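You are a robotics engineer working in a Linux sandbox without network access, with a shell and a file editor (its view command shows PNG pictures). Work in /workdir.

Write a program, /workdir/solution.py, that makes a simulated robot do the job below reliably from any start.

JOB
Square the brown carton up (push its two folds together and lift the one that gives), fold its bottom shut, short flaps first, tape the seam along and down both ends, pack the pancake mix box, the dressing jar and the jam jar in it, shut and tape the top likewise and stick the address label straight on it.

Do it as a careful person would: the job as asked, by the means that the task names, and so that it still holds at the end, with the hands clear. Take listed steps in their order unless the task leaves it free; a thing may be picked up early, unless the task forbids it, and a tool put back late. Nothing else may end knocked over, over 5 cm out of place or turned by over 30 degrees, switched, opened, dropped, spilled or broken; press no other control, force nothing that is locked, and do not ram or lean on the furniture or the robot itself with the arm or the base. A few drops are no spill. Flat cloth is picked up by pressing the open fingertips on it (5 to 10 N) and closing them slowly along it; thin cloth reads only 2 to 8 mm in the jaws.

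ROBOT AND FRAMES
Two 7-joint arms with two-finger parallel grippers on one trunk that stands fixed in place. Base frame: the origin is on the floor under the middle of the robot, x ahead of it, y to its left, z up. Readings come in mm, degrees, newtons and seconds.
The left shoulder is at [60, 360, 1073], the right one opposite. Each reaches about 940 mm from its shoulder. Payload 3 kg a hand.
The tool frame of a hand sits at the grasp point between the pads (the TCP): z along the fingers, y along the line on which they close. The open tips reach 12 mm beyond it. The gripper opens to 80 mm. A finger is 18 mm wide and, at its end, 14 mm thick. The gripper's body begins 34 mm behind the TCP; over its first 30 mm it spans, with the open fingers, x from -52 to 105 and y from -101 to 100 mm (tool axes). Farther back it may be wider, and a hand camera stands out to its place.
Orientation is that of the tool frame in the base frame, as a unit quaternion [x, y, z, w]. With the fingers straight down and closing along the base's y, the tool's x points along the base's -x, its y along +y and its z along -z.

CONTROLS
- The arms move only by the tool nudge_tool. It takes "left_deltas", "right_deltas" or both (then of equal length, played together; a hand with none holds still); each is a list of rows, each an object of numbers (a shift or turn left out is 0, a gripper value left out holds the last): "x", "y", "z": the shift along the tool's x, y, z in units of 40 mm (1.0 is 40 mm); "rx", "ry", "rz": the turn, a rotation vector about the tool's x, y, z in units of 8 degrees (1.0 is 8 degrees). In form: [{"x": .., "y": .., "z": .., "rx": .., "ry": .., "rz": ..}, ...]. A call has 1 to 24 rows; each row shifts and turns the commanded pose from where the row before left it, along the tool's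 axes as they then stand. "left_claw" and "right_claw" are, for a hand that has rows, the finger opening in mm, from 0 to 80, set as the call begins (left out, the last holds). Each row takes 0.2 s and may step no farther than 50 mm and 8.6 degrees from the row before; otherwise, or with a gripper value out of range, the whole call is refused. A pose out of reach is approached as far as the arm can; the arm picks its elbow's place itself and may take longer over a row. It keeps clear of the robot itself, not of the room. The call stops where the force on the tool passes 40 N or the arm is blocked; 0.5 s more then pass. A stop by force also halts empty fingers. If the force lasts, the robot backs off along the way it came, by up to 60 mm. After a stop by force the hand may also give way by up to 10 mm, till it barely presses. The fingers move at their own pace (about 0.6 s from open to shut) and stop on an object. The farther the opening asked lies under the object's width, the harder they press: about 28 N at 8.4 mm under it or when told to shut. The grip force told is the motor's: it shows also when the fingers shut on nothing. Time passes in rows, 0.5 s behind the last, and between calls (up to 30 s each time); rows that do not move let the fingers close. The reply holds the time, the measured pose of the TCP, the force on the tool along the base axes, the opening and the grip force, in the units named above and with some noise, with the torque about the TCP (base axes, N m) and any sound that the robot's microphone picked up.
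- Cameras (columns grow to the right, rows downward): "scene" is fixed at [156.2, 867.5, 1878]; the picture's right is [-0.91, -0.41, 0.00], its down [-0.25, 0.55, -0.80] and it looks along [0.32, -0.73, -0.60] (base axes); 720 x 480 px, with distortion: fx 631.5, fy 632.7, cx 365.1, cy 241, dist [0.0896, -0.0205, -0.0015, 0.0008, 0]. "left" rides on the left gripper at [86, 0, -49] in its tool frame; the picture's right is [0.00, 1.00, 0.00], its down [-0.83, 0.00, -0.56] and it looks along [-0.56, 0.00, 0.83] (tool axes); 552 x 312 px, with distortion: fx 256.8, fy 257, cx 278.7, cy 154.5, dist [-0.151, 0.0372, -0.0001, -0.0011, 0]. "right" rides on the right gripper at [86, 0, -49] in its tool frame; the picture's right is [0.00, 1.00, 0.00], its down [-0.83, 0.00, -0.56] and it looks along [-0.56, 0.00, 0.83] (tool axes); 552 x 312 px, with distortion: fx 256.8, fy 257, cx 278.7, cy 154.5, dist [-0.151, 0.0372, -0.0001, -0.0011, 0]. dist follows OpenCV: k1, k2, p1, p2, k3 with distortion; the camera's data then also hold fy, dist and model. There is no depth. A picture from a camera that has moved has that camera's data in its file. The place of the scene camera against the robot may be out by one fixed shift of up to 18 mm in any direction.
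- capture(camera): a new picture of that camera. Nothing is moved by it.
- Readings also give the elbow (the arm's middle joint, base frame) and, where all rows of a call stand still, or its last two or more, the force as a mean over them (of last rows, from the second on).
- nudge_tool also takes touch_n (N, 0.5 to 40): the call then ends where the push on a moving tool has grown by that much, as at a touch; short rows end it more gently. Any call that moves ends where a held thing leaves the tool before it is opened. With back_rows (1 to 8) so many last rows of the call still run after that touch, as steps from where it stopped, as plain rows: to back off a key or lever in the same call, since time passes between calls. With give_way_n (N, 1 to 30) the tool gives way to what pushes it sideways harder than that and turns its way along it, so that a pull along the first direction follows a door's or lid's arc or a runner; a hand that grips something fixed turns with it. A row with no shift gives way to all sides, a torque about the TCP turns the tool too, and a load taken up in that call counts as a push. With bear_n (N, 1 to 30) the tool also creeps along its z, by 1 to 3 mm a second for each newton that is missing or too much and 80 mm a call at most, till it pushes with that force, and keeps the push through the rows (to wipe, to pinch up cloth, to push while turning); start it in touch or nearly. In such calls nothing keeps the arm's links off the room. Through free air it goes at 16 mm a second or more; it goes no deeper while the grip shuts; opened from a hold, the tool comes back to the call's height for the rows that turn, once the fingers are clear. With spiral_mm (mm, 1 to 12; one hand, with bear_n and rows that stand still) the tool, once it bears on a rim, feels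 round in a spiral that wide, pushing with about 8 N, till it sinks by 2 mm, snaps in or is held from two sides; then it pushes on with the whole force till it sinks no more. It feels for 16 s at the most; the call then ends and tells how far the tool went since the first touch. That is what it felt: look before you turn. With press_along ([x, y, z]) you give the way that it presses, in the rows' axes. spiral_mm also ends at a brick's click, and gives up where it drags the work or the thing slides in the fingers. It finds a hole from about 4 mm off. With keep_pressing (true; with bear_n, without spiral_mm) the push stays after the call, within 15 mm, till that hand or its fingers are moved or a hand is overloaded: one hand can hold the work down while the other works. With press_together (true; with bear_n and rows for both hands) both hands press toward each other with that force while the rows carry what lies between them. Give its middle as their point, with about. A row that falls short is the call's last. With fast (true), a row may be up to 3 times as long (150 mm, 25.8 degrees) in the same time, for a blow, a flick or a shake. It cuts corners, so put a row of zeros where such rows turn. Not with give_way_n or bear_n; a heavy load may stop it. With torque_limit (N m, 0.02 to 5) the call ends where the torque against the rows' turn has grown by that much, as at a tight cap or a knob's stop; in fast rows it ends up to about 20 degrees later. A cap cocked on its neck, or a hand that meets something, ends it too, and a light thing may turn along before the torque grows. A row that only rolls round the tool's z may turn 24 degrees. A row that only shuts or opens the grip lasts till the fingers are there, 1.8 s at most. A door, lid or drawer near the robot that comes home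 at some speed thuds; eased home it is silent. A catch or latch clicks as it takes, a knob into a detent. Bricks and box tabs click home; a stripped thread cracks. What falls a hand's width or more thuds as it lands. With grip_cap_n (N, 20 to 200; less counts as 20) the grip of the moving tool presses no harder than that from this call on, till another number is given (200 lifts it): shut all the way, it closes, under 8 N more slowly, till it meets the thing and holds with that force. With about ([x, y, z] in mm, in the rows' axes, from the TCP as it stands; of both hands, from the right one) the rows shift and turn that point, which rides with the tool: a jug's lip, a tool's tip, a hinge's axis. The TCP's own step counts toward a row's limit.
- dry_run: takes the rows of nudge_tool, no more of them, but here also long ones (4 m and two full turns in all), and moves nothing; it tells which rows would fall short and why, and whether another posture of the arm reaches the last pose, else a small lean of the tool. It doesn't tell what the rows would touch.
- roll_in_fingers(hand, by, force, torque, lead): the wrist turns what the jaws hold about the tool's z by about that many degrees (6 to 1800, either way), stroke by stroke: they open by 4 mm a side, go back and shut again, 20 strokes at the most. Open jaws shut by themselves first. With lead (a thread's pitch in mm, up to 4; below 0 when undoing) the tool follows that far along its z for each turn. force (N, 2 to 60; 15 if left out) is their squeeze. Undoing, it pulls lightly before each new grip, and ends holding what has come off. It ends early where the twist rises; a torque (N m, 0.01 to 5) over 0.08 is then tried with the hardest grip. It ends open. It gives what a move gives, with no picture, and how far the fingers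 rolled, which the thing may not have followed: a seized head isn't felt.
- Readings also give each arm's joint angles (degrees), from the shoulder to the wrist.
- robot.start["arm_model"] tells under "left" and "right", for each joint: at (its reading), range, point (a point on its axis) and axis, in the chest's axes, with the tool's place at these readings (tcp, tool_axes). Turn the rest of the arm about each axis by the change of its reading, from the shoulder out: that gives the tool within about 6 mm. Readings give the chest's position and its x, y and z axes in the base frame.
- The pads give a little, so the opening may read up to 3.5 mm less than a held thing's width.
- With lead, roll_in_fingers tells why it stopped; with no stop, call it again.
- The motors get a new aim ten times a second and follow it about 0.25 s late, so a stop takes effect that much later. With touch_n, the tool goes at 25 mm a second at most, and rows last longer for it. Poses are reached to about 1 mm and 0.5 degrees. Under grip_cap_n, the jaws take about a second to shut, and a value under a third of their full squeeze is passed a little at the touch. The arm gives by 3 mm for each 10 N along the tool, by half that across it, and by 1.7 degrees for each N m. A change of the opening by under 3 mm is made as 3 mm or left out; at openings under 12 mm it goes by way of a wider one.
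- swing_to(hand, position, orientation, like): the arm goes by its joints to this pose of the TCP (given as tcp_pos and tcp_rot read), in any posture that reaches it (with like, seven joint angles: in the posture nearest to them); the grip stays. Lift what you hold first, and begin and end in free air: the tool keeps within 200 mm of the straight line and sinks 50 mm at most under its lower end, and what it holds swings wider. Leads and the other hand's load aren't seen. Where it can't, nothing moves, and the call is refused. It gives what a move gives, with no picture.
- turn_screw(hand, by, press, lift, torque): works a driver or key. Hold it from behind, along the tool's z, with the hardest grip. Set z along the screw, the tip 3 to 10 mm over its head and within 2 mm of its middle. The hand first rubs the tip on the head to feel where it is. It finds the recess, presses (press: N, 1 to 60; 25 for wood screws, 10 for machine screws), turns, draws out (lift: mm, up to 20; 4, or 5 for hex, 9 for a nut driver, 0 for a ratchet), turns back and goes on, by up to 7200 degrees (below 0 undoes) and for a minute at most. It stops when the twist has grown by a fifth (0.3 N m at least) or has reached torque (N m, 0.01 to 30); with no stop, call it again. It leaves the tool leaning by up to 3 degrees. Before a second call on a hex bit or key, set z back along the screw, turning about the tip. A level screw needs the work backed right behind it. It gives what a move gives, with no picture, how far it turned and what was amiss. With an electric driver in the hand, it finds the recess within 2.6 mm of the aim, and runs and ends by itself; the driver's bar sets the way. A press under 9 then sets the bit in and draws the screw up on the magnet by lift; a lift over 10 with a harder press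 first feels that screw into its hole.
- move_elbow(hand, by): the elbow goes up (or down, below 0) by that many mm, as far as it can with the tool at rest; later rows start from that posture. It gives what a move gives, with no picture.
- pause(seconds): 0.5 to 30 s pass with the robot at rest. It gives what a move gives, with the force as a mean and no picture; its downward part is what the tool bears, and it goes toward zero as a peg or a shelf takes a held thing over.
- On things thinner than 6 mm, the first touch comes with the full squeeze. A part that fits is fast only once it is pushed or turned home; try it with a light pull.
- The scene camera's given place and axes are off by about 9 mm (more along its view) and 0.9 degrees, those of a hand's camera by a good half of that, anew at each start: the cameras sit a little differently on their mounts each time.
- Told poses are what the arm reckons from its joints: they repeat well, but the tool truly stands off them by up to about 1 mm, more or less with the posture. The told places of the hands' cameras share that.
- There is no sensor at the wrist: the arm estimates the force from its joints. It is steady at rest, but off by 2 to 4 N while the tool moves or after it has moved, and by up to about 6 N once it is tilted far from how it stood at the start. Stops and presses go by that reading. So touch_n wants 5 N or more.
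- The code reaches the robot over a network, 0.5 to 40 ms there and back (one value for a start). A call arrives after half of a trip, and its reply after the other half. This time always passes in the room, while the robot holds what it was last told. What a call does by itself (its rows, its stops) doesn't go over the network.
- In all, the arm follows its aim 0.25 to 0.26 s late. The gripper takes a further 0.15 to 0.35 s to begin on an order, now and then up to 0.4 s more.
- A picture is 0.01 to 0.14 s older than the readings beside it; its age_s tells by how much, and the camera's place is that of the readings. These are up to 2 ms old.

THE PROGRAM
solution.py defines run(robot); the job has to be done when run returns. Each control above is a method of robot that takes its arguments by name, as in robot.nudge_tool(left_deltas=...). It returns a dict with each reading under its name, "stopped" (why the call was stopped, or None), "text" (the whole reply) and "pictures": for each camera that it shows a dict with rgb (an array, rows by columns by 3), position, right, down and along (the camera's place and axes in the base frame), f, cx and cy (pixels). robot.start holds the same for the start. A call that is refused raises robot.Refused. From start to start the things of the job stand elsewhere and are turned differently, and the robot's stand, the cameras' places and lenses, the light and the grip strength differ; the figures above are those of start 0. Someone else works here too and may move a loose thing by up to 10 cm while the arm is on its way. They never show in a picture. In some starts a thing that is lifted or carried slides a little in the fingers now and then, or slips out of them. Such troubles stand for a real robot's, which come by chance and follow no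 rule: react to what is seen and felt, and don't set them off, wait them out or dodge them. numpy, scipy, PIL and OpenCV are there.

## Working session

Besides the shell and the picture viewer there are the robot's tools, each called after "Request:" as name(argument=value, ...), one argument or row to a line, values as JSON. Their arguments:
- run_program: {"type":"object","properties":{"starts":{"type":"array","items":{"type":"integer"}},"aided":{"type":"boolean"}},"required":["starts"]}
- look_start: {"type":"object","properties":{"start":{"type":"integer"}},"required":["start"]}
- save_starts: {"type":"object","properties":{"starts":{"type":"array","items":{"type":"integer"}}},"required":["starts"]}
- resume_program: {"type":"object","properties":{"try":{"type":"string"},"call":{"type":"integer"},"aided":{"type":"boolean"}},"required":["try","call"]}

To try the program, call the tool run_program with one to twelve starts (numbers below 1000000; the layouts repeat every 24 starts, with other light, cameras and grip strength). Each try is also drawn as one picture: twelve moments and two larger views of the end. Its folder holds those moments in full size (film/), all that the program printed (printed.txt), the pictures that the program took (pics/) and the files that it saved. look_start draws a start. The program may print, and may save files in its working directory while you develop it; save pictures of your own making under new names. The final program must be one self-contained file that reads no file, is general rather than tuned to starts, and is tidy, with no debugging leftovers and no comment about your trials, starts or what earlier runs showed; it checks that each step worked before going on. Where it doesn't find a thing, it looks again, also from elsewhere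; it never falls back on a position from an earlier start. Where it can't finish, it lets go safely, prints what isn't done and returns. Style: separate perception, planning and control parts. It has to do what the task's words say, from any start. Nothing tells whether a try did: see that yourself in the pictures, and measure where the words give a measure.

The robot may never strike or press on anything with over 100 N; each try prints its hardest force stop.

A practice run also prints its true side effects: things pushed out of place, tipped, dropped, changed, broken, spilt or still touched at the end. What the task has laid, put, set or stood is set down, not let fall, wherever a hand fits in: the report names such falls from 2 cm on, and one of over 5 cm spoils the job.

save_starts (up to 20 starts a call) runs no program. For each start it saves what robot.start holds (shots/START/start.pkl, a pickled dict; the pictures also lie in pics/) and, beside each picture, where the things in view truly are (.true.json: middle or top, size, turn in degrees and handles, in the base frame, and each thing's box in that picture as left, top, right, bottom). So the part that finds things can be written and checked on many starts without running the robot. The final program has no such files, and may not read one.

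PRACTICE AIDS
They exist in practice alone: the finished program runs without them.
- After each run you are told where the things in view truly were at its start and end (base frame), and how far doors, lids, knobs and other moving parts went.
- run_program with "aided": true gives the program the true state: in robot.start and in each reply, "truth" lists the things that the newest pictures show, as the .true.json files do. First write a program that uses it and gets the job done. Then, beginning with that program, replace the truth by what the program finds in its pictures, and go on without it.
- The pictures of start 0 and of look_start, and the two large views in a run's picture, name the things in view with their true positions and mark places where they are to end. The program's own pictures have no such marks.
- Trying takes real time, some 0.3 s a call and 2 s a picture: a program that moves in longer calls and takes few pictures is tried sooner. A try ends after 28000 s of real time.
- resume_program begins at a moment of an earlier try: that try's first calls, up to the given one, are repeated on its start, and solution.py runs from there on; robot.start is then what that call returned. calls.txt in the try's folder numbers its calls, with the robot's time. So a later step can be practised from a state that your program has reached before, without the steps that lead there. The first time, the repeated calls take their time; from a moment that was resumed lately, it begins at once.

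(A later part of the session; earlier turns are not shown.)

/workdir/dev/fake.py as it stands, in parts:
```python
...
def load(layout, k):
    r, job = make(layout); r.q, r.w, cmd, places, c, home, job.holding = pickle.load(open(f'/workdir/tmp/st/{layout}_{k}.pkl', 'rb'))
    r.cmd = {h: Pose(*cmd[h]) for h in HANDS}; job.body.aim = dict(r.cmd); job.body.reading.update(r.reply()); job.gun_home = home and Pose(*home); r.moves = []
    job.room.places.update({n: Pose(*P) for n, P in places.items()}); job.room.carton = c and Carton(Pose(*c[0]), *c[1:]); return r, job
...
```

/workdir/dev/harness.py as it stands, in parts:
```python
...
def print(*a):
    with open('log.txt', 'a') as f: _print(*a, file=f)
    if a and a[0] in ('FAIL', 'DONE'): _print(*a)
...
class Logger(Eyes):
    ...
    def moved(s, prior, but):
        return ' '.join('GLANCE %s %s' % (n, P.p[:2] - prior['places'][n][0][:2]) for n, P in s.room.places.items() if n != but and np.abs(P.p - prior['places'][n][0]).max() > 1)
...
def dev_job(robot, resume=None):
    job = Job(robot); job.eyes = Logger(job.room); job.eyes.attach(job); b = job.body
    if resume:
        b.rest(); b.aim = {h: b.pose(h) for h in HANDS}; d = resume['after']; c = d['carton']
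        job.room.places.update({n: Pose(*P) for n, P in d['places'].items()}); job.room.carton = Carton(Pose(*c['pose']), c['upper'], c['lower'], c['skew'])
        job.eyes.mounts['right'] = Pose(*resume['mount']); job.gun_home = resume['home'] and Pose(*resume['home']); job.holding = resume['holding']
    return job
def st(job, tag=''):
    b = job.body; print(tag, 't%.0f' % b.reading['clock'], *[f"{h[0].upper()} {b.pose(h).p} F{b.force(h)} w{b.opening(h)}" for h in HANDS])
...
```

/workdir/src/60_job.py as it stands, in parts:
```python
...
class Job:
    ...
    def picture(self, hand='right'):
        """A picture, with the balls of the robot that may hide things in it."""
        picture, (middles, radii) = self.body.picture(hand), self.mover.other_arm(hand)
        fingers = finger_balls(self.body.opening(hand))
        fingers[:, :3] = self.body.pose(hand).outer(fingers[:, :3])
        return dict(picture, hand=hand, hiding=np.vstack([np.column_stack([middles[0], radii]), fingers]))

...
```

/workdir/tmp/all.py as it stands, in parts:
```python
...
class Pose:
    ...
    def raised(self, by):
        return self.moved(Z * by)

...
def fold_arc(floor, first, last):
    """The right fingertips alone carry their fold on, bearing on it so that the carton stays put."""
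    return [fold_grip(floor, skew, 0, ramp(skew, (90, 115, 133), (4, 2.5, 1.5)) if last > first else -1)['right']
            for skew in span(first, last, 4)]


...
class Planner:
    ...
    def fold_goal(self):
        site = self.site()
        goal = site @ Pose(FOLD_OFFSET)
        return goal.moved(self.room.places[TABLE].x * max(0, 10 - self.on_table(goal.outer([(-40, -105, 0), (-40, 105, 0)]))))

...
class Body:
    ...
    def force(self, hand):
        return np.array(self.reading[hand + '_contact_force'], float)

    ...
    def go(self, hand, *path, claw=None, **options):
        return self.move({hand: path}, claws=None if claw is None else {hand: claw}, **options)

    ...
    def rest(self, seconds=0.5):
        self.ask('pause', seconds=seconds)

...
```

```bash
cd /workdir; sed -n 1,270p src/60_job.py
```

```text
# =============================================================================================
# Control: the job
# =============================================================================================

TRIES = 3


def expect(condition, complaint):
    if not condition:
        raise Trouble(complaint)


def possible(action):
    try:
        action()
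    except Trouble:
        return False
    return True


class Job:
    """The steps of the job.  Each looks first, does what is left to do, and checks what came of it."""

    def __init__(self, robot):
        self.body = Body(robot)
        self.room = Room()
        self.mover = Mover(self.body, self.room)
        self.planner = Planner(self.mover.arms, self.room)
        self.eyes = Eyes(self.room)
        self.taken = {}                 # for a hand: what it holds, and where that was taken from with which grasp
        self.holding = False            # whether the left hand holds the flaps shut
        self.gun_home = None

    def steps(self):
        return [('find the things', self.survey), ('square the carton up', self.square_up), ('stand it on its top', self.stand_up),
                ('shut and tape its bottom', self.close), ('put the tape gun aside', self.return_gun), ('turn the carton over', self.turn_over),
                ('open its top out', self.open_out), ('pack the goods', self.pack), ('raise the top flaps', self.gather),
                ('shut and tape its top', self.close), ('put the tape gun back', self.return_gun), ('stick the label on', self.label)]

    def attempt(self, step):
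        """Tries a step till it works.  Returns None, or what stood against it."""
        for _ in range(TRIES):
            try:
                return step()
            except Trouble as trouble:
                complaint = str(trouble)
                note('trouble', trouble)
                self.let_go()
        return complaint

    # ---- looking

    def picture(self, hand='right'):
        """A picture, with the balls of the robot that may hide things in it."""
        picture, (middles, radii) = self.body.picture(hand), self.mover.other_arm(hand)
        fingers = finger_balls(self.body.opening(hand))
        fingers[:, :3] = self.body.pose(hand).outer(fingers[:, :3])
        return dict(picture, hand=hand, hiding=np.vstack([np.column_stack([middles[0], radii]), fingers]))

    def views(self, target, distance, slant, azimuth=None):
        """Pictures of a target from one place after another."""
        self.park('left')
        azimuth = bearing(self.planner.out_from('right', target)) if azimuth is None else azimuth
        for aside, slanting, farther in OTHER_VIEWS:
            pose = viewpoint(target, azimuth + aside, slant + slanting, distance + farther)
            if possible(lambda: self.mover.reach('right', [pose], claw=80)):
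                yield self.picture()

    def find(self, name):
        for picture in self.views(self.room.places[name].p + 50 * Z, 290, 28):
            if self.eyes.locate(name, picture):
                return self.room.places[name]
        raise Trouble('the %s is not to be seen' % name)

    def inspect(self, expected=None):
        """Looks at the carton, which should be as expected; a lying tube is looked into."""
        carton = self.room.carton = expected or self.room.carton
        top = max(solid.corners()[:, 2].max() for solid in carton.solids())
        for picture in (self.views(carton.pose.at_height(top - 30).p, 330, 20) if carton.stands() or carton.skew < 10
                        else self.views(carton.pose.at(0, 0, 70), 350, 48, carton.floor().yaw)):
            if self.eyes.inspect(picture):
                return self.room.carton
        raise Trouble('the carton is not to be seen')

    def approach(self, name, plan, claw):
        """Takes a hand to the start of the path that plan makes for a thing, till the thing is seen to be still there.

        Returns the hand, its path, and how the thing lies off from where the path was made for."""
        places = self.room.places
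        self.find(name)
        for _ in range(4):
            (hand, path), before = plan(), places[name]
            self.park(OTHER[hand])
            self.mover.reach(hand, path, (name, CARTON), claw)
            if self.eyes.locate(name, self.picture(hand)) and places[name].distance_to(before) < 16 and places[name].angle_to(before) < 10:
                places[name] = places[name] if hand == 'right' else before
                return hand, path, places[name] @ before.inverse()
            self.find(name)
        raise Trouble('the %s does not stay where it was seen' % name)

    def survey(self):
        """Looks round till all things are found, then from all sides to learn how the camera sits."""
        pictures = []

        def look(*where):
            if possible(lambda: self.mover.reach('right', [viewpoint(*where)])):
                pictures.append(self.picture())
        for count, (ahead, aside, azimuth) in enumerate(SURVEY_VIEWS, 1):
            look((self.room.places.get(TABLE) or BEFORE_ROBOT).at(ahead, aside, 0), azimuth, 35, 480)
            if count >= 3 and self.eyes.survey(pictures):
                break
        else:
            raise Trouble('not all things are to be seen')
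        self.park('left')
        for azimuth, slant, distance in CALIBRATING_VIEWS:
            look(self.room.carton.pose.p, azimuth, slant, distance)
        self.eyes.calibrate(pictures)

    # ---- getting clear

    def park(self, hand):
        if self.body.aim[hand].distance_to(PARKS[hand]) > 60 and not (hand == 'left' and self.holding):
            expect(self.mover.park(hand), 'the %s hand finds no way back' % hand)

    def take(self, hand, name, grasp, width, claw):
        """Comes down on a thing, grips it and lifts it a little."""
        body = self.body
        body.go(hand, grasp.raised(35), step=20)
        expect(not body.go(hand, grasp, step=5, touch_n=10), 'the fingers met something beside the %s' % name)
        expect(abs(body.grip(hand, claw) - width) < 5, 'the %s is not in the fingers' % name)
        self.taken[hand] = name, self.room.places.pop(name), grasp, width
        self.mover.loads[hand] = load_balls(name, self.taken[hand][1].inverse() @ grasp)
        body.go(hand, grasp.raised(14), step=5)

    def release(self, hand, height):
        """Opens a hand; what it held is taken to be under it, at this height."""
        name, place, grasp, width = self.taken.pop(hand)
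        place = self.body.pose(hand) @ grasp.inverse() @ place
        self.room.places[name] = Pose.upright(place.p, place.yaw).at_height(height)
        self.mover.loads[hand] = NO_LOAD
        self.body.grip(hand, max(width + 14, 50))

    def set_down(self, hand, pose):
        _, place, grasp, _ = self.taken[hand]
        self.body.go(hand, pose.at_height(min(self.body.aim[hand].p[2], pose.p[2] + 30)), step=20)
        self.body.go(hand, pose.raised(-1), step=2, touch_n=10)
        self.release(hand, (pose @ grasp.inverse() @ place).p[2])

    def put_back(self, hand):
        _, place, grasp, width = self.taken[hand]
        if abs(self.body.opening(hand) - width) < 8:
            if self.body.aim[hand].distance_to(grasp) > 20:
                self.mover.reach(hand, [grasp.raised(100), grasp], step=25)
            self.set_down(hand, grasp)
        else:
            self.release(hand, place.p[2])
        self.body.go(hand, self.body.aim[hand].raised(90), step=20)

    def let_go(self):
        """Puts back what the hands hold and takes them clear."""
        body = self.body
        self.holding = False
        body.rest()
        for hand in ('right', 'left'):
            if hand in self.taken:
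                possible(lambda: self.put_back(hand))
            elif body.aim[hand].p[2] < PARKS[hand].p[2] - 30:
                possible(lambda: body.go(hand, body.aim[hand].backed(30).raised(15), body.aim[hand].backed(30).raised(90),
                                         claw=max(30, body.opening(hand)), step=10))
        for hand in HANDS:
            possible(lambda: self.park(hand))

    # ---- the goods

    def loose_goods(self):
        return [name for name in GOODS if not self.room.carton.holds(self.room.places[name])]

    def carry(self, name, plan):
        """Takes a good and sets it down at the end of the path that plan makes.  If it slips, it is taken again."""
        body, width = self.body, PANCAKE_SIZE[1] if name == PANCAKE else 2 * JAR_RADIUS
        for _ in range(TRIES):
            hand, path, change = self.approach(name, plan, 76)
            try:
                self.take(hand, name, change @ path[1], width, width - 12)
                body.go(hand, *path[2:-1], step=25, swivel=6)
                expect(abs(body.opening(hand) - width) < 5, 'the %s has slipped out of the fingers' % name)
                self.set_down(hand, path[-1])
            except Trouble as trouble:
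                note('trouble', trouble)
                self.let_go()
                if name in self.room.places and not self.room.carton.holds(self.find(name)):
                    continue
                return
            body.go(hand, body.aim[hand].at_height(max(pose.p[2] for pose in path)), step=25)
            return
        raise Trouble('the %s cannot be carried' % name)

    def shift(self, wanted, plan, space):
        """Shifts one of the wanted goods as plan says, or else one that is in the hands' way."""
        planner, places = self.planner, self.room.places
        others = sorted(set(self.loose_goods()) - {wanted[0]}, key=lambda name: places[name].distance_to(places[wanted[0]]))
        choices = [(name, functools.partial(plan, name)) for name in wanted]
        choices += [(name, functools.partial(planner.freeing, name, wanted[0], space)) for name in others]
        for name, choice in choices:
            if possible(choice):
                return self.carry(name, choice)
        raise Trouble('the %s cannot be shifted' % wanted[0])

    def clear(self, space):
        """Sets aside the goods that stand in the working space."""
        planner, places = self.planner, self.room.places
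        for _ in range(8):
            wanted = [name for name in self.loose_goods() if planner.in_way(name, places[name], space)]
            if not wanted:
                return
            self.shift(sorted(wanted, key=lambda name: -places[name].p[1]), lambda name: planner.clearing(name, space), space)
        raise Trouble('the goods do not get out of the way')

    def pack(self):
        planner = self.planner
        for name in self.loose_goods():
            self.inspect()
            for _ in range(4):
                if not possible(lambda: planner.packing(name)):
                    self.shift([name], lambda name: planner.fetching(name, NO_LOAD), NO_LOAD)
            self.carry(name, lambda: planner.packing(name))
            expect(self.room.carton.holds(self.find(name)), 'the %s is not in the carton' % name)

    # ---- the carton

    def make_room(self):
        """Slides the flat carton to where both hands get at its folds, and clears the table round it."""
        body, planner = self.body, self.planner
        for _ in range(4):
            floor = self.room.carton.floor()
            goal = floor if planner.fold_room(floor) >= 4 else planner.fold_start()
            self.clear(planner.working_space(goal))
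            if goal is not floor:
                path = riding(flat_press(floor, 3), [floor, floor.toward(goal, 1.05)])
                self.mover.reach('right', [path[0].raised(60)] + path, (CARTON,), 80)
                body.go('right', path[0].raised(8), step=15)
                body.go('right', path[0], step=2)
                body.go('right', path[1], step=5, swivel=1)
                body.go('right', path[1].raised(60))
            if self.inspect(Carton.lying(goal, 2)).floor().distance_to(floor) < 5 and goal is floor:
                return
        raise Trouble('the flat carton does not slide')

    def lift_fold(self):
        """Both hands push the folds together and raise the right one, till the walls stand square."""
        body, carton, goal = self.body, self.room.carton, self.planner.fold_goal()
        approach, lift = fold_approach(carton.floor(), carton.skew), fold_lift(carton.floor(), goal, carton.skew)
        after = {'left': fold_release(goal), 'right': fold_arc(goal, 90, 133)}
        for hand in ('right', 'left'):
            self.mover.reach(hand, approach[hand] + lift[hand] + after[hand], (CARTON,), 30)
        self.room.carton = carton.sheared(45)
        body.move({hand: path[1:2] for hand, path in approach.items()}, step=20)
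        body.move({hand: path[2:] for hand, path in approach.items()}, step=4)
        body.move({hand: path[:1] for hand, path in lift.items()}, step=2)
        expect(carton.skew > 10 or all(body.force(hand) @ goal.y * SIDES[hand] > 5 for hand in HANDS), 'the fingers have missed the folds')
        body.move(lift, step=5, swivel=2)
        self.room.carton = Carton.lying(goal, 90)
        expect(body.force('right')[2] > 4, 'the fold has not come up')
        body.go('left', *after['left'][:2], step=3)
        body.go('left', *after['left'][2:])

    def square_up(self):
        """The creases are bent well past square, since they spring back."""
        body = self.body
        if self.room.carton.skew > 10:
```

```bash
cd /workdir; sed -n 271,530p src/60_job.py
```

```text
            self.inspect()
        if self.room.carton.skew < 10:
            self.make_room()
        if self.room.carton.skew < 75:
            self.lift_fold()
        else:
            touch = fold_arc(self.room.carton.floor(), self.room.carton.skew, 133)
            self.mover.reach('right', [touch[0].raised(60)] + touch, (CARTON,), 30)
            body.go('right', touch[0].raised(10), step=10)
        floor = self.room.carton.floor()
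        body.go('right', *fold_arc(floor, self.room.carton.skew, 133), step=4)
        back = fold_arc(floor, 130, 89)
        body.go('right', *back, step=5)
        body.go('right', back[-1].moved(30 * Z - 8 * floor.y))
        expect(abs(self.inspect(Carton.lying(floor, 90)).skew - 90) < 13, 'the carton is not square')

    def stand_up(self):
        body, carton = self.body, self.room.carton
        if carton.stands():
            self.inspect()
            return
        poses = standing_up(carton, self.planner.site())
        paths = ([pinch.moved(carton.pose.z * 45)] + riding(pinch, [carton.pose] + poses)
                 for pinch in (flap_pinch(carton, aside, camera) for aside in (20, 40, 60) for camera in (1, -1)))
        path = self.planner.best(paths, CARTON, hand='left')
        self.park('right')
        self.mover.reach('left', path, (CARTON,), 30)
        body.go('left', path[1], step=8)
        expect(1 < body.grip('left', 0) < 7, 'the flap is not in the fingers')
        body.go('left', *path[2:-1], step=15, swivel=4)
        body.go('left', path[-1], step=2)
        expect(body.opening('left') > 1, 'the carton has slipped out of the fingers')
        self.room.carton = carton.changed(pose=poses[-1].raised(1.5))
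        body.grip('left', 30)
        body.go('left', path[-1].raised(60))
        self.inspect()

    def press_along(self, hand, above, path, step=5):
        """Comes down on the first pose of a path and follows it."""
        self.body.go(hand, *above, step=10)
        self.body.go(hand, path[0], step=2)
        self.body.go(hand, *path[1:], step=step)

    def ride_flap(self, above, path):
        self.mover.reach('right', above + path, (CARTON,), 0)
        self.press_along('right', above, path)

    def fold_short_flaps(self):
        for wall in (FAR, NEAR):
            if self.room.carton.upper[wall] < 35:
                above, fold, leaving = short_folding(self.room.carton, wall)
                self.ride_flap(above, fold)
                self.body.go('right', *leaving, step=8)
                expect(self.inspect(self.room.carton.with_flap(wall, 55)).upper[wall] > 35, 'a short flap has not folded')

    def fold_long_flaps(self):
        """The right hand holds the short flaps down till the left flap lies over them; the left one ends astride the seam."""
        body, mover, carton = self.body, self.mover, self.room.carton
        hold, first = short_hold(carton), carton.upper[LEFT]
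        if first < 35:
            mover.reach('right', [hold.raised(90), hold], (CARTON,), 80)
            body.go('right', hold.raised(55))
            body.go('right', hold, step=5)
            self.room.carton = carton.with_flap(FAR, 90).with_flap(NEAR, 90)
        fold, rest = long_folding(carton, 'left', first, max(45, first)), long_folding(carton, 'left', max(45, first), 90)
        above = [fold[0].raised(20).moved(carton.pose.y * 60), fold[0].raised(20), fold[0].raised(9)]
        mover.reach('left', above + fold, (CARTON,), 0, later=rest + [seam_press(carton), side_press(carton)])
        self.press_along('left', above[1:], fold)
        if first < 35:
            body.go('right', hold.backed(25), step=5)
            body.go('right', hold.backed(150))
        body.go('left', *rest, step=5)
        self.room.carton = self.room.carton.with_flap(LEFT, 90)
        fold = long_folding(carton, 'right', carton.upper[RIGHT], 90)
        self.ride_flap([fold[0].raised(40), fold[0].raised(9)], fold)
        body.go('left', seam_press(carton), claw=30, step=3, swivel=4)
        body.go('right', fold[-1].raised(12), step=4)
        body.go('right', fold[-1].backed(110))
        self.holding = True
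        expect(self.inspect(carton.changed(upper=SHUT)).upper == SHUT, 'the flaps are not shut')

    def close(self):
        self.stage_gun()
        self.inspect()
        self.fold_short_flaps()
        self.fold_long_flaps()
        self.tape()

    def turn_over(self):
        body, carton, site = self.body, self.inspect(), self.planner.site()
        if carton.lower == SHUT:
            return
        self.clear(self.planner.working_space())
        turns, apart = turning_over(carton, site), squeeze(carton.pose, 0, -25)
        self.mover.reach_both({hand: [apart[hand].raised(110), apart[hand]] + turns[0][2][hand] + turns[1][2][hand] for hand in HANDS},
                              (CARTON,), {'left': 0, 'right': 60})
        body.move(by_hand([apart]), step=25)
        for first, last, paths in turns:
            body.move(by_hand([squeeze(first, 0, -15), squeeze(first, 0, -4)]), step=10, swivel=6)
            body.move(by_hand([squeeze(first, 0, 4)]), step=2)
            expect((body.force('left') - body.force('right')) @ first.y > 6, 'the fingers have missed the walls')
            body.move(paths, step=7, swivel=3)
            body.move(by_hand([squeeze(last, 90, -15)]), step=3)
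            if first is carton.pose:
                body.move(by_hand([squeeze(last, turned, -15) for turned in span(90, 0, 15)]), step=10, swivel=6)
        body.move(by_hand([squeeze(last.raised(25), 90, -25), squeeze(last.raised(190), 90, -60)]))
        self.inspect(Carton(site.raised(ON_BOTTOM), lower=SHUT))

    def push_flaps(self, above, pairs):
        """Both hands come down beside two opposite flaps and push them at once, so that the carton stays put."""
        paths = by_hand(pairs)
        self.mover.reach_both({hand: [path[0].raised(above)] + path for hand, path in paths.items()}, (CARTON,),
                              dict.fromkeys(HANDS, 50))
        self.body.move(paths, step=8)
        self.body.move({hand: [path[-1].raised(above)] for hand, path in paths.items()})

    def open_out(self):
        """Sets the goods ready, then bends the long flaps far out to let the hand in."""
        planner = self.planner
        space = planner.working_space()
        for name in GOODS * 2:
            place, fetch = self.room.places[name], functools.partial(planner.fetching, space=space)
            if not planner.takeable(name, place, 6) or not planner.packable(name, place, 4) and possible(lambda: fetch(name)):
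                self.shift([name], fetch, space)
        self.clear(space)
        carton = self.inspect()
        self.push_flaps(50, [long_spread(carton, angle) for angle in np.r_[span(14, -135, 10), -135, -135, span(-120, -30, 15)]])
        carton = self.inspect(carton.with_flap(LEFT, -68).with_flap(RIGHT, -68))
        expect(max(carton.upper[LEFT], carton.upper[RIGHT]) < -55, 'the long flaps are not open wide')

    def gather(self):
        carton = self.inspect()
        first = min(carton.upper[LEFT], carton.upper[RIGHT]) - 12
        pairs = [long_gather(carton, angle) for angle in np.r_[span(first, 18, 10), span(8, -22, 10)]]
        beside = {hand: pose.moved(carton.pose.y * SIDES[hand] * 22) for hand, pose in pairs[0].items()}
        self.push_flaps(70, [beside] + pairs)
        carton = self.inspect(carton.with_flap(LEFT, -6).with_flap(RIGHT, -6))
        expect(min(carton.upper[LEFT], carton.upper[RIGHT]) > -18, 'the long flaps have not come up')

    # ---- taping

    def slide_gun(self, plan):
        _, path, change = self.approach(GUN, lambda: self.planner.gun_dragging(plan()), 44)
        start = self.room.places[GUN]
        self.gun_home = self.gun_home or start
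        self.press_along('right', [change @ path[1]], [change @ path[2]] + path[3:-1], step=4)
        self.room.places[GUN] = path[-2] @ (change @ path[2]).inverse() @ start
        self.body.go('right', path[-1], step=15)

    def stage_gun(self):
        """Slides the gun to where its handle can be taken."""
        for _ in range(5):
            if self.planner.grip_room(self.find(GUN)) >= 0:
                return
            self.slide_gun(self.planner.gun_fetching)
        raise Trouble('the tape gun does not come within reach')

    def take_gun(self):
        places = self.room.places
        self.stage_gun()
        self.approach(GUN, lambda: ('right', [(places[GUN] @ GUN_HOLD).raised(by) for by in (90, 0, 110)]), 50)
        self.gun_home, grip = self.gun_home or places[GUN], places[GUN] @ GUN_HOLD
        self.take('right', GUN, grip, HANDLE_WIDTH, 0)
        snap(self, 'lifted')
        self.body.go('right', grip.raised(100), step=20)

    def return_gun(self):
        places = self.room.places
        for _ in range(5):
            if self.find(GUN).distance_to(self.gun_home) < 20 and places[GUN].angle_to(self.gun_home) < 12:
                return
            self.slide_gun(lambda: self.planner.gun_slide(self.gun_home) or between(places[GUN], self.gun_home))
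        raise Trouble('the tape gun does not go back to its place')

    def tape(self):
        body, mover = self.body, self.mover
        carton = self.room.carton
        self.take_gun()
        lid = carton.lid()
        far, top, near = ([gun_pose(lid, *stop) @ GUN_HOLD for stop in track] for track in tape_track())
        cut = [gun_pose(lid, *stop) @ GUN_HOLD for stop in cutting_track()]
        start = far[0].moved(lid.x * 15)
        mover.reach('right', [start.raised(100), start] + far + top[:5], (CARTON,), step=25, later=top[5:] + near + cut)
        snap(self, 'above')
        body.sounds.clear()
        self.press_along('right', [start, far[0].moved(lid.x * 8)], far, step=3)
        snap(self, 'far')
        body.go('right', *top[:5], step=4)
        aside = side_press(carton)
        body.go('left', body.aim['left'].raised(15), step=5)
        body.go('left', body.aim['left'].moved(lid.y * 40 + Z * 30), aside.raised(35), claw=40)
        self.press_along('left', [aside.raised(14)], [aside] * 2)
        body.go('right', *top[5:], step=5, swivel=2)
        snap(self, 'top')
        body.go('right', *near, step=3, swivel=3)
        snap(self, 'near')
        body.go('right', *cut, step=6, swivel=3)
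        for ahead in range(8, 22, 2):
            if 'snap' not in body.sounds:
                body.go('right', cut[-1].moved(lid.x * ahead), step=2)
        snap(self, 'cut')
        body.go('right', cut[-1].moved(-lid.x * 25), step=5)
        body.go('right', cut[-1].moved(-lid.x * 25 - lid.y * 170).at_height(1080), step=20)
        body.go('left', aside.moved(lid.y * 30 + Z * 60))
        self.holding = False
        self.park('left')
        expect('snap' in body.sounds, 'the tape is not cut')
        self.put_back('right')

    # ---- labelling

    def label_path(self):
        """The peeling path, with the camera on a side that also suits the laying."""
        feeder, lid = self.room.places[FEEDER], self.room.carton.lid()
        arm, solids = self.mover.arms['right'], self.room.solids(FEEDER, CARTON)
        camera = max((-1, 1), key=lambda camera: min(arm.best_rating(path, solids, finger_balls(0))
                                                     for path in (label_peeling(feeder, camera), label_laying(lid, camera))))
        return 'right', label_peeling(feeder, camera)

    def label(self):
        body = self.body
        lid = self.inspect().lid()
        _, peel, change = self.approach(FEEDER, self.label_path, 50)
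        path = label_laying(lid, np.sign(peel[0].x @ self.room.places[FEEDER].y))
        body.go('right', change @ peel[1], step=5)
        body.grip('right', 0)
        body.go('right', *(change @ pose for pose in peel[2:]), step=5)
        snap(self, 'peeled')
        self.mover.loads['right'] = LABEL_BALLS
        self.mover.reach('right', path, (CARTON, *GOODS), step=15)
        self.mover.loads['right'] = NO_LOAD
        snap(self, 'over')
        body.go('right', *path[1:], step=4)
        body.go('right', path[-1].raised(4), claw=12)
        body.rest(1)
        body.go('right', path[-1].raised(4).backed(40), step=3)
        body.go('right', path[-1].raised(70).backed(40))
        self.press_label(lid)

    def press_label(self, lid):
        stops = span(48, -48, 16)
        self.mover.reach('right', [label_dab(lid, stops[0], -50), label_dab(lid, stops[-1], 0)], (CARTON,), 24)
        for along in stops:
            self.press_along('right', [label_dab(lid, along, -8)], [label_dab(lid, along, depth) for depth in (5, 5, -8)])
        self.body.go('right', label_dab(lid, stops[-1], -80))
        self.inspect()


def run(robot):
    job = Job(robot)
    steps = job.steps()
    for done, (_, step) in enumerate(steps):
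        complaint = job.attempt(step)
        if complaint:
            print('Stopped because %s.  Not done: %s.' % (complaint, '; '.join(task for task, _ in steps[done:])))
            return
    job.let_go()
```

```bash
cd /workdir; ls runs | tail -12; cat runs/068_start15/log.txt | cut -c1-220; tail -5 runs/068_start15/calls.txt | cut -c1-200
```

```text
064_start11
065_start10
065_start19
065_start21
066_start19
067_start19
068_start11
068_start15
068_start18
068_start20
068_start3
068_start7
== 0 survey 0 call 0
  survey 3 True  tabl 56/128 leaf 77/97 labe 76/84 tape 151/170 panc 51/72 dres 22/30 jam  24/30 cart 587/782
    1 t37 6  all 2197/2591 mount [-3.4 -1.5  4.3] [ 0.4  0.1 -0.5] tabl [ 793.5 -332.8] -0 leaf [ 933.4 -159.8] -4 labe [ 718.5 -651.1] -16 tape [ 913.7 -558.4] 75 panc [666.3  41.1] 87 dres [763.9  33.4] -0 jam  [789.  
== 1 square_up 37 call 14
    2 t42 r   panc 29/36 [665.5  41.1] 87 err(0.5 -1.9 -0.4)  
    3 t49 r   panc 36/36 [665.3  42.4] 87 err(0.3 -0.6 -0.4)  
    4 t76   cart 245/301 [ 675.5 -237. ] 9.4  2.0 err[ 0.3 -2.8 -0.3] true  skew 2.0  
    5 t79   cart 233/300 [ 675.6 -237. ] 9.4  2.0 err[ 0.4 -2.8 -0.3] true  skew 2.0  
    6 t140   cart 319/371 [ 630.  -325.2] 0.1  78.9 err[-0.4 -1.6 -0.4] true  skew 79.3 BY 15 
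== 2 stand_up 140 call 62
    7 t200   cart 233/320 [ 649.4 -215.7] -0.2 [ 0 -1  1  0] 80.1 err[ 2.5 -0.6 -0.4] true 0 -0 -0 0 skew 78.2  
== 3 close 200 call 77
    8 t222 r   tape 86/86 [ 914.3 -558.2] 75 err(1.3 -3.2 -0.2)  
    9 t229 r   tape 86/86 [ 914.  -558.2] 75 err(1.0 -3.2 -0.3)  
   10 t243 r   tape 82/83 [ 914.8 -556.9] 75 err(1.8 -1.9 -0.1)  
   11 t268 r   tape 57/86 [ 790.1 -451. ] 110 err(1.1 -2.0 -0.7) BY 17 
   12 t274   cart 228/323 [ 649.9 -215.1] -0.4 [-1  0  1  1] 80.2 err[ 2.9  0.  -0.4] true 0 -0 -0 0 skew 78.2  
   13 t319   cart 273/337 [ 647.8 -203.6] -5.9 [-2 54  0  3] 85.1 err[-1.2  0.6 -0.4] true -0 56 -1 0 skew 86.8 BY 12 
   14 t354   cart 247/290 [ 646.6 -208. ] -5.4 [-2 55 -1 56] 86.6 err[ 1.8 -1.2 -0.5] true -1 56 -1 55 skew 86.7  
  TROUBLE the left hand fell short [('close', 2049), ('fold_long_flaps', 2031), ('press_along', 2005)]
   15 t393 r   tape 50/86 [ 789.8 -450.7] 110 err(0.8 -1.7 -0.6)  
   16 t400   cart 218/267 [ 634.6 -209.8] -5.8 [-2 57  2 56] 88.4 err[ 1.1 -1.3 -0.5] true -2 56 1 55 skew 88.4 BY 12 
  TROUBLE the left hand fell short [('close', 2049), ('fold_long_flaps', 2031), ('press_along', 2005)]
   17 t440 r   tape 49/86 [ 789.9 -451.1] 110 err(0.9 -2.1 -0.6)  
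   18 t445   cart 215/267 [ 622.8 -213.2] -5.5 [-2 57  2 55] 87.9 err[ 1.3 -1.2 -0.5] true -1 56 1 55 skew 87.8 BY 12 
  TROUBLE the left hand fell short [('close', 2049), ('fold_long_flaps', 2031), ('press_along', 2005)]
FAIL the left hand fell short
 t482 L [ 401.2  228.3 1099.5] F[ 1.6  0.  -2.1] w30.0 R [ 430.3 -518.8 1102.4] F[0.7 1.2 1.3] w80.1
201 474.6 s dry_run
202 477.4 s nudge_tool
203 477.4 s dry_run
204 481.5 s nudge_tool
205 481.6 s capture
```

```bash
cd /workdir; for r in 065_start10 065_start19 065_start21 066_start19 067_start19; do echo "--- $r"; ls runs/$r | head -20 | tr '\n' ' '; grep -i -E "skew|inspect" runs/$r/printed.txt | cut -c1-200 | head -8; done; sed -n 40,65p runs/068_start15/calls.txt
```

```text
--- 065_start10
calls.txt film film.png look001.pkl look002.pkl look003.pkl look004.pkl look005.pkl look006.pkl look007.pkl look008.pkl look009.pkl pics printed.txt solution.py --- 065_start19
calls.txt film film.png look001.pkl look002.pkl look003.pkl look004.pkl look005.pkl look006.pkl look007.pkl look008.pkl look009.pkl pics printed.txt solution.py --- 065_start21
calls.txt film film.png look001.pkl look002.pkl pics printed.txt solution.py FAIL KeyError('brown carton') [('make_room', 1396), ('inspect', 1303), ('inspect', 1704)]
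--- 066_start19
calls.txt film film.png look001.pkl look002.pkl look003.pkl look004.pkl look005.pkl pics printed.txt solution.py   skew right wall 80.7
  skew right wall 87.7
  skew right wall 87.9
  skew back wall 92.4
--- 067_start19
calls.txt film film.png look001.pkl pics printed.txt solution.py 40 67.0 s nudge_tool
41 68.4 s nudge_tool
42 69.7 s nudge_tool
43 73.2 s nudge_tool
44 74.3 s nudge_tool
45 74.4 s dry_run
46 76.5 s nudge_tool
47 76.5 s capture
48 77.1 s dry_run
49 78.6 s nudge_tool
50 78.6 s capture
51 80.6 s nudge_tool
52 80.6 s dry_run
53 84.0 s nudge_tool
54 85.1 s nudge_tool
55 87.4 s nudge_tool
56 90.7 s swing_to
57 92.2 s nudge_tool
58 93.8 s nudge_tool
59 94.9 s nudge_tool
60 97.0 s nudge_tool
61 102.4 s nudge_tool
62 107.7 s nudge_tool
63 109.5 s nudge_tool
64 111.6 s nudge_tool
65 113.3 s nudge_tool
```

```bash
cd /workdir; cat tmp/mk2.sh tmp/state.py; cat > tmp/walls.py <<'E'
import sys,pickle,glob
for r in sys.argv[1:]:
    for f in sorted(glob.glob(r+'/look*.pkl')):
        d=pickle.load(open(f,'rb')); T=d.get('truth',{})
        W={n:round(t['now'],1) for n,t in T.items() if n.endswith('wall')}
        if W and max(W.values())>10 and min(W.values())<170: print(f[5:], d['clock'], W)
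E
python3 tmp/walls.py runs/065_start10 runs/065_start19 runs/065_start21 runs/066_start19 runs/068_start15| cut -c1-220 | head -30
```

```text
#!/bin/bash
cd /workdir; cat src/*.py dev/harness.py > solution.py; cat >> solution.py; python3 -m py_compile solution.py
"""state.py lookfile -> python literal for dev_job(robot, resume=...)"""
import pickle,sys,numpy as np
D=pickle.load(open(sys.argv[1],'rb')); d=D['after']; r=lambda P:P and (np.round(P[0],2).tolist(),np.round(P[1],6).tolist())
c=d['carton']; after=dict(places={n:r(P) for n,P in d['places'].items()},carton=dict(pose=r(c['pose']),upper=[float(a) for a in c['upper']],lower=list(c['lower']),skew=float(c['skew'])))
print(repr(dict(after=after,mount=r(D['mount']),home=r(D['home']),holding=D['holding'])).replace('[[','np.array([[').replace(']])',']]))'))
065_start10/look001.pkl 6.6 {'brown carton back wall': 178.0, 'brown carton left wall': 2.0}
065_start10/look002.pkl 24.6 {'brown carton back wall': 178.0, 'brown carton left wall': 2.0}
065_start10/look003.pkl 28.1 {'brown carton back wall': 178.0, 'brown carton left wall': 2.0}
065_start10/look006.pkl 52.0 {'brown carton back wall': 178.0, 'brown carton left wall': 2.0}
065_start10/look007.pkl 56.1 {'brown carton back wall': 178.0, 'brown carton left wall': 2.0}
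065_start10/look008.pkl 84.1 {'brown carton back wall': 178.0, 'brown carton left wall': 2.0}
065_start10/look009.pkl 145.8 {'brown carton back wall': 99.7, 'brown carton left wall': 80.3, 'brown carton right wall': 80.3}
065_start19/look001.pkl 6.6 {'brown carton back wall': 178.0, 'brown carton left wall': 2.0}
065_start19/look002.pkl 24.7 {'brown carton back wall': 178.0, 'brown carton left wall': 2.0}
065_start19/look003.pkl 28.2 {'brown carton back wall': 178.0, 'brown carton left wall': 2.0}
065_start19/look005.pkl 37.4 {'brown carton back wall': 178.0, 'brown carton left wall': 2.0}
065_start19/look006.pkl 54.3 {'brown carton back wall': 178.0, 'brown carton left wall': 2.0}
065_start19/look007.pkl 57.6 {'brown carton back wall': 178.0, 'brown carton left wall': 2.0}
065_start19/look008.pkl 87.2 {'brown carton back wall': 178.0, 'brown carton left wall': 2.0}
065_start19/look009.pkl 148.9 {'brown carton back wall': 99.6, 'brown carton left wall': 80.4, 'brown carton right wall': 80.4}
065_start21/look001.pkl 8.4 {'brown carton left wall': 2.0, 'brown carton back wall': 178.0}
065_start21/look002.pkl 27.4 {'brown carton left wall': 2.0, 'brown carton back wall': 178.0}
066_start19/look001.pkl 194.8 {'brown carton right wall': 77.8, 'brown carton back wall': 102.2, 'brown carton left wall': 77.8}
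066_start19/look002.pkl 229.4 {'brown carton right wall': 80.7, 'brown carton back wall': 99.3, 'brown carton left wall': 80.7}
066_start19/look003.pkl 257.7 {'brown carton right wall': 87.7, 'brown carton back wall': 92.3, 'brown carton left wall': 87.7}
066_start19/look004.pkl 286.0 {'brown carton right wall': 87.9, 'brown carton back wall': 92.1, 'brown carton left wall': 87.9}
066_start19/look005.pkl 344.0 {'brown carton back wall': 92.4, 'brown carton left wall': 87.6}
068_start15/look001.pkl 36.7 {'brown carton left wall': 2.0, 'brown carton back wall': 178.0}
068_start15/look004.pkl 76.5 {'brown carton back wall': 178.0, 'brown carton left wall': 2.0}
068_start15/look005.pkl 78.6 {'brown carton back wall': 178.0, 'brown carton left wall': 2.0}
068_start15/look006.pkl 139.9 {'brown carton back wall': 100.7, 'brown carton left wall': 79.3, 'brown carton right wall': 79.3}
068_start15/look007.pkl 200.4 {'brown carton left wall': 78.2, 'brown carton back wall': 101.8, 'brown carton right wall': 78.2}
068_start15/look008.pkl 221.5 {'brown carton right wall': 78.2, 'brown carton left wall': 78.2, 'brown carton back wall': 101.8}
068_start15/look009.pkl 229.0 {'brown carton right wall': 78.2, 'brown carton left wall': 78.2, 'brown carton back wall': 101.8}
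068_start15/look010.pkl 242.8 {'brown carton back wall': 101.8}
```

```bash
cd /workdir; sed -n 64,80p runs/068_start15/calls.txt; grep -v "^ *$" runs/022_start*/printed.txt | tail -22 | cut -c1-200; tail -25 runs/022_start*/solution.py | cut -c1-200
```

```text
64 111.6 s nudge_tool
65 113.3 s nudge_tool
66 118.7 s nudge_tool
67 121.2 s nudge_tool
68 126.5 s nudge_tool
69 127.3 s nudge_tool
70 127.3 s dry_run
71 131.2 s nudge_tool
72 132.8 s nudge_tool
73 135.6 s nudge_tool
74 139.0 s swing_to
75 139.9 s nudge_tool
76 139.9 s capture
77 168.3 s nudge_tool
78 170.4 s swing_to
79 171.5 s nudge_tool
80 171.6 s dry_run
      [642.0, -361.0, 742.0] -89.0 0  ang135.0 
stopped stopped in row 6 (right hand): the force on the tool passed its limit at 43 N (the readings are from after the stop); the commanded pose is now the measured one
arc 175 t67 L [ 634.4 -129.5 1017.8] F[ 0.6 -0.1 -3.5] w30.6 R [ 645.1 -371.9  862.9] F[-2.4 -0.1  9.2] w29.6
      [643.0, -361.0, 742.0] -89.0 0  ang135.0 
stopped stopped in row 6 (right hand): the force on the tool passed its limit at 40 N (the readings are from after the stop); the commanded pose is now the measured one
arc 160 t69 L [ 634.7 -129.2 1017.7] F[-0.5  0.  -2.9] w30.6 R [ 646.2 -371.7  863. ] F[-0.8 -1.1  8.6] w29.6
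      [644.0, -360.0, 742.0] -89.0 0  ang135.0 
stopped stopped in row 8 (right hand): the force on the tool passed its limit at 42 N (the readings are from after the stop); the commanded pose is now the measured one
arc 145 t71 L [ 634.6 -129.2 1017.7] F[ 0.1  0.1 -3.4] w30.6 R [ 644.9 -369.5  863.1] F[-1.9  0.4  8.3] w29.6
      [642.0, -358.0, 742.0] -89.0 0  ang135.0 
arc 130 t72 L [ 634.5 -129.7 1017.7] F[-0.1  0.4 -3.3] w30.6 R [ 635.5 -386.2  868.1] F[1.  0.6 2.9] w29.4
      [634.0, -369.0, 742.0] -90.0 0  ang132.1 
arc 115 t75 L [ 634.5 -129.7 1017.7] F[-0.1  0.4 -3.4] w30.6 R [ 634.9 -419.6  888.3] F[-1.  -0.5  0.7] w29.6
      [634.0, -369.0, 742.0] -90.0 0  ang117.4 
arc 100 t78 L [ 634.4 -129.6 1017.7] F[-0.5  0.4 -3.3] w30.6 R [ 634.4 -456.8  900.3] F[ 0.2 -0.6 -0.3] w29.6
      [634.0, -368.0, 742.0] -90.0 0  ang102.2 
arc 90 t80 L [ 634.5 -129.6 1017.7] F[-0.2  0.5 -3.2] w30.6 R [ 634.5 -482.8  902.9] F[-0.1 -0.6  0.4] w29.6
      [634.0, -368.0, 742.0] -90.0 0  ang92.7 
arc 80 t82 L [ 634.5 -129.6 1017.7] F[-0.1  0.1 -3.3] w30.6 R [ 635.  -509.   899.7] F[1.5 0.7 0.4] w29.6
      [634.0, -368.0, 742.0] -90.0 0  ang92.6 
free t82 L [ 634.8 -129.5 1017.6] F[ 0.4  0.5 -3.1] w30.6 R [ 634.5 -528.7  930.4] F[-0.1 -0.1  1.1] w29.6
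      [634.0, -368.0, 742.0] -90.0 0  ang92.6 
    z = 741.5 - low[2]; h = z + up[2] - 743.5
    s = 0 if h < 3.5 * math.cos(f) else h / math.tan(f) - 3.5 / math.sin(f)
    s = min(s, 3)
    p = c + e * (105 - shift - s - push) - up; p[2] = z
    return p, R
def right(phi, shift, d, lift=0):
    R = lean(e, 10); f = math.radians(phi)
    return c - e * (105 + shift) + (150 - d) * (-e * math.cos(f) + Z * math.sin(f)) - R @ A(9, 0, 12) + Z * lift, R
def both(psi, al, th, shift, push, d):
    B = c - e * (105 + shift); a = math.radians(al); f = math.radians(psi)
    D = B + 210 * (e * math.cos(a) + Z * math.sin(a)); C = B + (150 - d) * (-e * math.cos(f) + Z * math.sin(f))
    RL = lean(-e, th); RR = lean(e, 10)
    return dict(left=[(D + unit(C - D) * push - RL @ A(9, 0, 12), RL)], right=[(C - RR @ A(9, 0, 12), RR)])
def run(robot):
    b = Bot(robot)
    b.cmd = dict(left=left(70, 45, 80, 3), right=right(70, 80, 3))
    for a in [(78, 6, 54, 110, 1, 1), (88, 7, 63, 140, 1, 1), (90, 7, 63, 140, 1, 4)]:
        b.go(step=4, turn=2, **both(*a)); b.st(str(a), 'scene')
    L = b.cmd['left']
    b.move('left', L[0] + e * 8 - Z * 5, step=2); b.st('left out', 'scene')
    b.move('left', L[0] + e * 20 - Z * 5, step=2); b.st('left out', 'scene')
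    b.move('left', L[0] + e * 120 + Z * 250)
    for phi, d in [(100, 3), (115, 2), (130, 1), (145, 0), (160, 0), (170, 0), (175, 0), (160, 0), (145, 0), (130, 0), (115, 0), (100, 0), (90, 0), (80, 0)]:
        b.move('right', *right(phi, 140, d), step=4); b.st('arc %d' % phi, 'scene')
    b.move('right', b.cmd['right'][0] - e * 20 + Z * 30); b.st('free', 'scene')
```

```bash
cd /workdir
S=$(python3 tmp/state.py runs/068_start15/look006.pkl); tmp/mk2.sh <<E
def run(robot):
    job = dev_job(robot, resume=$S); body = job.body
    floor = job.planner.fold_goal()
    def ang(tag):
        body.picture('scene'); T = job.eyes.T
        st(job, tag + ' ' + str([round(t['now'], 1) for n, t in T.items() if n.endswith('left wall') or n.endswith('right wall')][:1]))
    ang('peak')
    for hold, top in ((1, 133), (2, 133), (3, 133), (5, 133), (3, 137)):
        body.rest(hold); ang('held %d' % hold)
        body.go('right', *fold_arc(floor, 130, 80), step=5); ang('back')
        body.go('right', *fold_arc(floor, 84, top), step=4); ang('peak')
E
```

```text
(no output)
```

Request:
resume_program(
  try="068_start15",
  call=67,
  aided=true,
)

```text
start 15: the program ran to its end; ended at 234 s after 42 calls; force stops 0; side effects: food carton right is still touched; food carton back is still touched; picture: runs/069_start15/film.png
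truly, at the start (base frame, mm): brown carton middle [679.0, -294.0, 742.0], turned -80.0 degrees; pancake mix box middle [665.0, 43.0, 761.0], turned 87.0 degrees; brown carton inside top [635.0, -302.0, 818.0], turned -80.0 degrees; dressing jar middle [762.0, 36.0, 772.0], turned 27.0 degrees; jam jar middle [787.0, -50.0, 772.0], turned 74.0 degrees; address label middle [693.0, -642.0, 815.0], turned -106.0 degrees; brown carton back bottom flap middle [616.0, -457.0, 751.0], turned to 0.0 degrees (shut 90.0, open 0.0); brown carton right bottom flap middle [625.0, -486.0, 744.0], turned to -0.0 degrees (shut 90.0, open 0.0); brown carton front bottom flap middle [591.0, -309.0, 742.0], turned to 0.0 degrees (shut 90.0, open 0.0); brown carton left bottom flap middle [590.0, -279.0, 748.0], turned to 0.0 degrees (shut 90.0, open 0.0); brown carton back wall middle [703.0, -442.0, 751.0], turned to 178.0 degrees (shut 90.0, open 0.0); label feeder middle [718.0, -649.0, 777.0], turned -106.0 degrees; brown carton left wall middle [674.0, -265.0, 748.0], turned to 2.0 degrees (shut 90.0, open 0.0); leaflet middle [931.0, -157.0, 885.0], turned -94.0 degrees; brown carton back top flap middle [791.0, -428.0, 751.0], turned to 0.0 degrees (shut 90.0, open 0.0)
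truly, at the end (base frame, mm): brown carton middle [633.0, -327.0, 742.0], turned -90.0 degrees; pancake mix box middle [589.0, 34.0, 761.0], turned 87.0 degrees; brown carton inside top [588.0, -327.0, 818.0], turned -90.0 degrees; dressing jar middle [762.0, 36.0, 772.0], turned 27.0 degrees; jam jar middle [787.0, -50.0, 772.0], turned 74.0 degrees; address label middle [693.0, -642.0, 815.0], turned -106.0 degrees; brown carton right wall middle [632.0, -380.0, 798.0], turned to 135.1 degrees (shut 90.0, open 0.0); brown carton right bottom flap middle [547.0, -379.0, 798.0], turned to 0.0 degrees (shut 90.0, open 0.0); brown carton back wall middle [634.0, -221.0, 851.0], turned to 45.0 degrees (shut 90.0, open 0.0); brown carton right top flap middle [717.0, -381.0, 798.0], turned to 0.0 degrees (shut 90.0, open 0.0); brown carton back bottom flap middle [545.0, -220.0, 851.0], turned to 0.0 degrees (shut 90.0, open 0.0); brown carton back top flap middle [722.0, -221.0, 851.0], turned to 0.0 degrees (shut 90.0, open 0.0); brown carton front bottom flap middle [544.0, -326.0, 742.0], turned to 0.2 degrees (shut 90.0, open 0.0); brown carton front top flap middle [722.0, -328.0, 742.0], turned to 0.1 degrees (shut 90.0, open 0.0); brown carton left wall middle [634.0, -168.0, 795.0], turned to 135.1 degrees (shut 90.0, open 0.0); brown carton left bottom flap middle [549.0, -167.0, 795.0], turned to -0.0 degrees (shut 90.0, open 0.0)
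truly, parts that move: brown carton back bottom flap turns from 90 (shut) to 0 (open) degrees: 0 at the start, 0 to 0 on the way, 0 at the end; brown carton right bottom flap turns from 90 (shut) to 0 (open) degrees: -0 at the start, -0 to -0 on the way, 0 at the end; brown carton front bottom flap turns from 90 (shut) to 0 (open) degrees: 0 at the start, 0 to 0.3 on the way, 0.2 at the end; brown carton left bottom flap turns from 90 (shut) to 0 (open) degrees: 0 at the start, 0 to 0 on the way, -0 at the end; brown carton back wall turns from 90 (shut) to 0 (open) degrees: 178 at the start, 45 to 178 on the way, 45 at the end; brown carton left wall turns from 90 (shut) to 0 (open) degrees: 2 at the start, 2 to 135.1 on the way, 135.1 at the end; brown carton back top flap turns from 90 (shut) to 0 (open) degrees: 0 at the start, 0 to 0 on the way, 0 at the end; brown carton front top flap turns from 90 (shut) to 0 (open) degrees: 0 at the start, 0 to 0.1 on the way, 0.1 at the end
```

```bash
cd /workdir; cat $(ls -d runs/069*)/log.txt | cut -c1-170
```

```text
peak [134.3] t122 L [ 629.7 -148.8  970. ] F[ 0.1 -2.2 -2.4] w30.3 R [ 629.4 -339.1  863.9] F[0.  1.4 2.1] w30.0
held 1 [134.3] t124 L [ 629.7 -148.8  970. ] F[ 0.  -2.2 -2.5] w30.3 R [ 629.3 -339.1  863.9] F[0.  1.2 1.7] w30.0
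back [81.2] t133 L [ 629.7 -148.8  970. ] F[ 0.  -2.3 -2.5] w30.3 R [ 628.6 -467.7  902.1] F[0.6 0.4 1.3] w30.0
peak [135.0] t143 L [ 629.7 -148.8  970. ] F[ 0.  -2.1 -2.6] w30.3 R [ 628.8 -340.8  862.7] F[-1.7 -3.4  4.5] w30.0
held 2 [135.0] t145 L [ 629.7 -148.9  970. ] F[ 0.  -2.  -2.6] w30.3 R [ 628.8 -340.6  862.7] F[-1.6 -2.9  5. ] w30.0
back [81.3] t154 L [ 629.7 -148.8  970. ] F[ 0.  -2.  -2.6] w30.3 R [ 628.5 -468.1  902.2] F[-1.1 -0.5  4.3] w30.0
peak [135.0] t164 L [ 629.6 -148.8  970. ] F[ 0.  -2.1 -2.6] w30.3 R [ 628.6 -340.   862.8] F[-1.8 -2.   4.4] w30.0
held 3 [135.0] t168 L [ 629.6 -148.8  970. ] F[ 0.  -2.1 -2.7] w30.3 R [ 628.7 -340.   862.8] F[-1.6 -1.9  4.2] w30.0
back [81.4] t177 L [ 629.7 -148.8  970. ] F[ 0.  -2.1 -2.6] w30.3 R [ 628.4 -468.1  902.3] F[-0.3 -0.1  4.3] w30.0
peak [135.0] t186 L [ 629.7 -148.8  970. ] F[ 0.1 -2.  -2.7] w30.3 R [ 629.5 -340.5  862.9] F[-1.7 -4.5  6.3] w30.0
held 5 [135.0] t192 L [ 629.6 -148.8  970. ] F[ 0.1 -2.2 -2.8] w30.3 R [ 629.6 -340.1  862.9] F[-1.5 -4.   6.4] w30.0
back [81.8] t201 L [ 629.6 -148.8  970.1] F[ 0.  -2.1 -2.6] w30.3 R [ 627.9 -468.2  902.3] F[-2.5  0.1  5.2] w30.0
peak [135.0] t211 L [ 629.7 -148.8  970.1] F[-0.1 -1.9 -2.5] w30.3 R [ 629.5 -340.4  862.8] F[-1.4 -3.3  3.7] w30.0
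held 3 [135.0] t214 L [ 629.6 -148.8  970. ] F[-0.2 -1.8 -2.6] w30.3 R [ 629.6 -340.2  862.8] F[-1.1 -3.2  3.4] w30.0
back [82.0] t224 L [ 629.6 -148.7  970.1] F[-0.1 -1.9 -2.7] w30.3 R [ 628.  -468.2  902.3] F[-1.3  0.7  5.4] w30.0
peak [135.1] t234 L [ 629.3 -148.8  970.3] F[ 0.  -1.4 -2.3] w30.3 R [ 630.7 -336.5  862.5] F[ -3.4 -12.2  22. ] w30.0
```

```bash
cd /workdir; S=$(python3 tmp/state.py runs/068_start15/look006.pkl); tmp/mk2.sh <<E
def run(robot):
    job = dev_job(robot, resume=$S); body = job.body
    floor = job.planner.fold_goal()
    def ang(tag):
        body.picture('scene'); T = job.eyes.T
        a = [round(t['now'], 1) for n, t in T.items() if n.endswith('left wall') or n.endswith('right wall')][:1]
        print(tag, a, body.force('right'), T['brown carton']['centre']); return a[0]
    for hold in (2, 4, 8, 16):
        body.rest(hold); ang('held %d' % hold)
        for a, b in ((130, 110), (106, 100), (97, 94), (92, 89)):
            back = fold_arc(floor, a, b)
            body.go('right', *back, step=5); ang(' back %d' % b)
        body.go('right', back[-1].moved(30 * Z - 8 * floor.y)); a = ang('free')
        up = fold_arc(floor, a, 133)
        body.go('right', up[0].raised(10), step=10)
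        body.go('right', *up, step=4)
E
```

```text
(no output)
```

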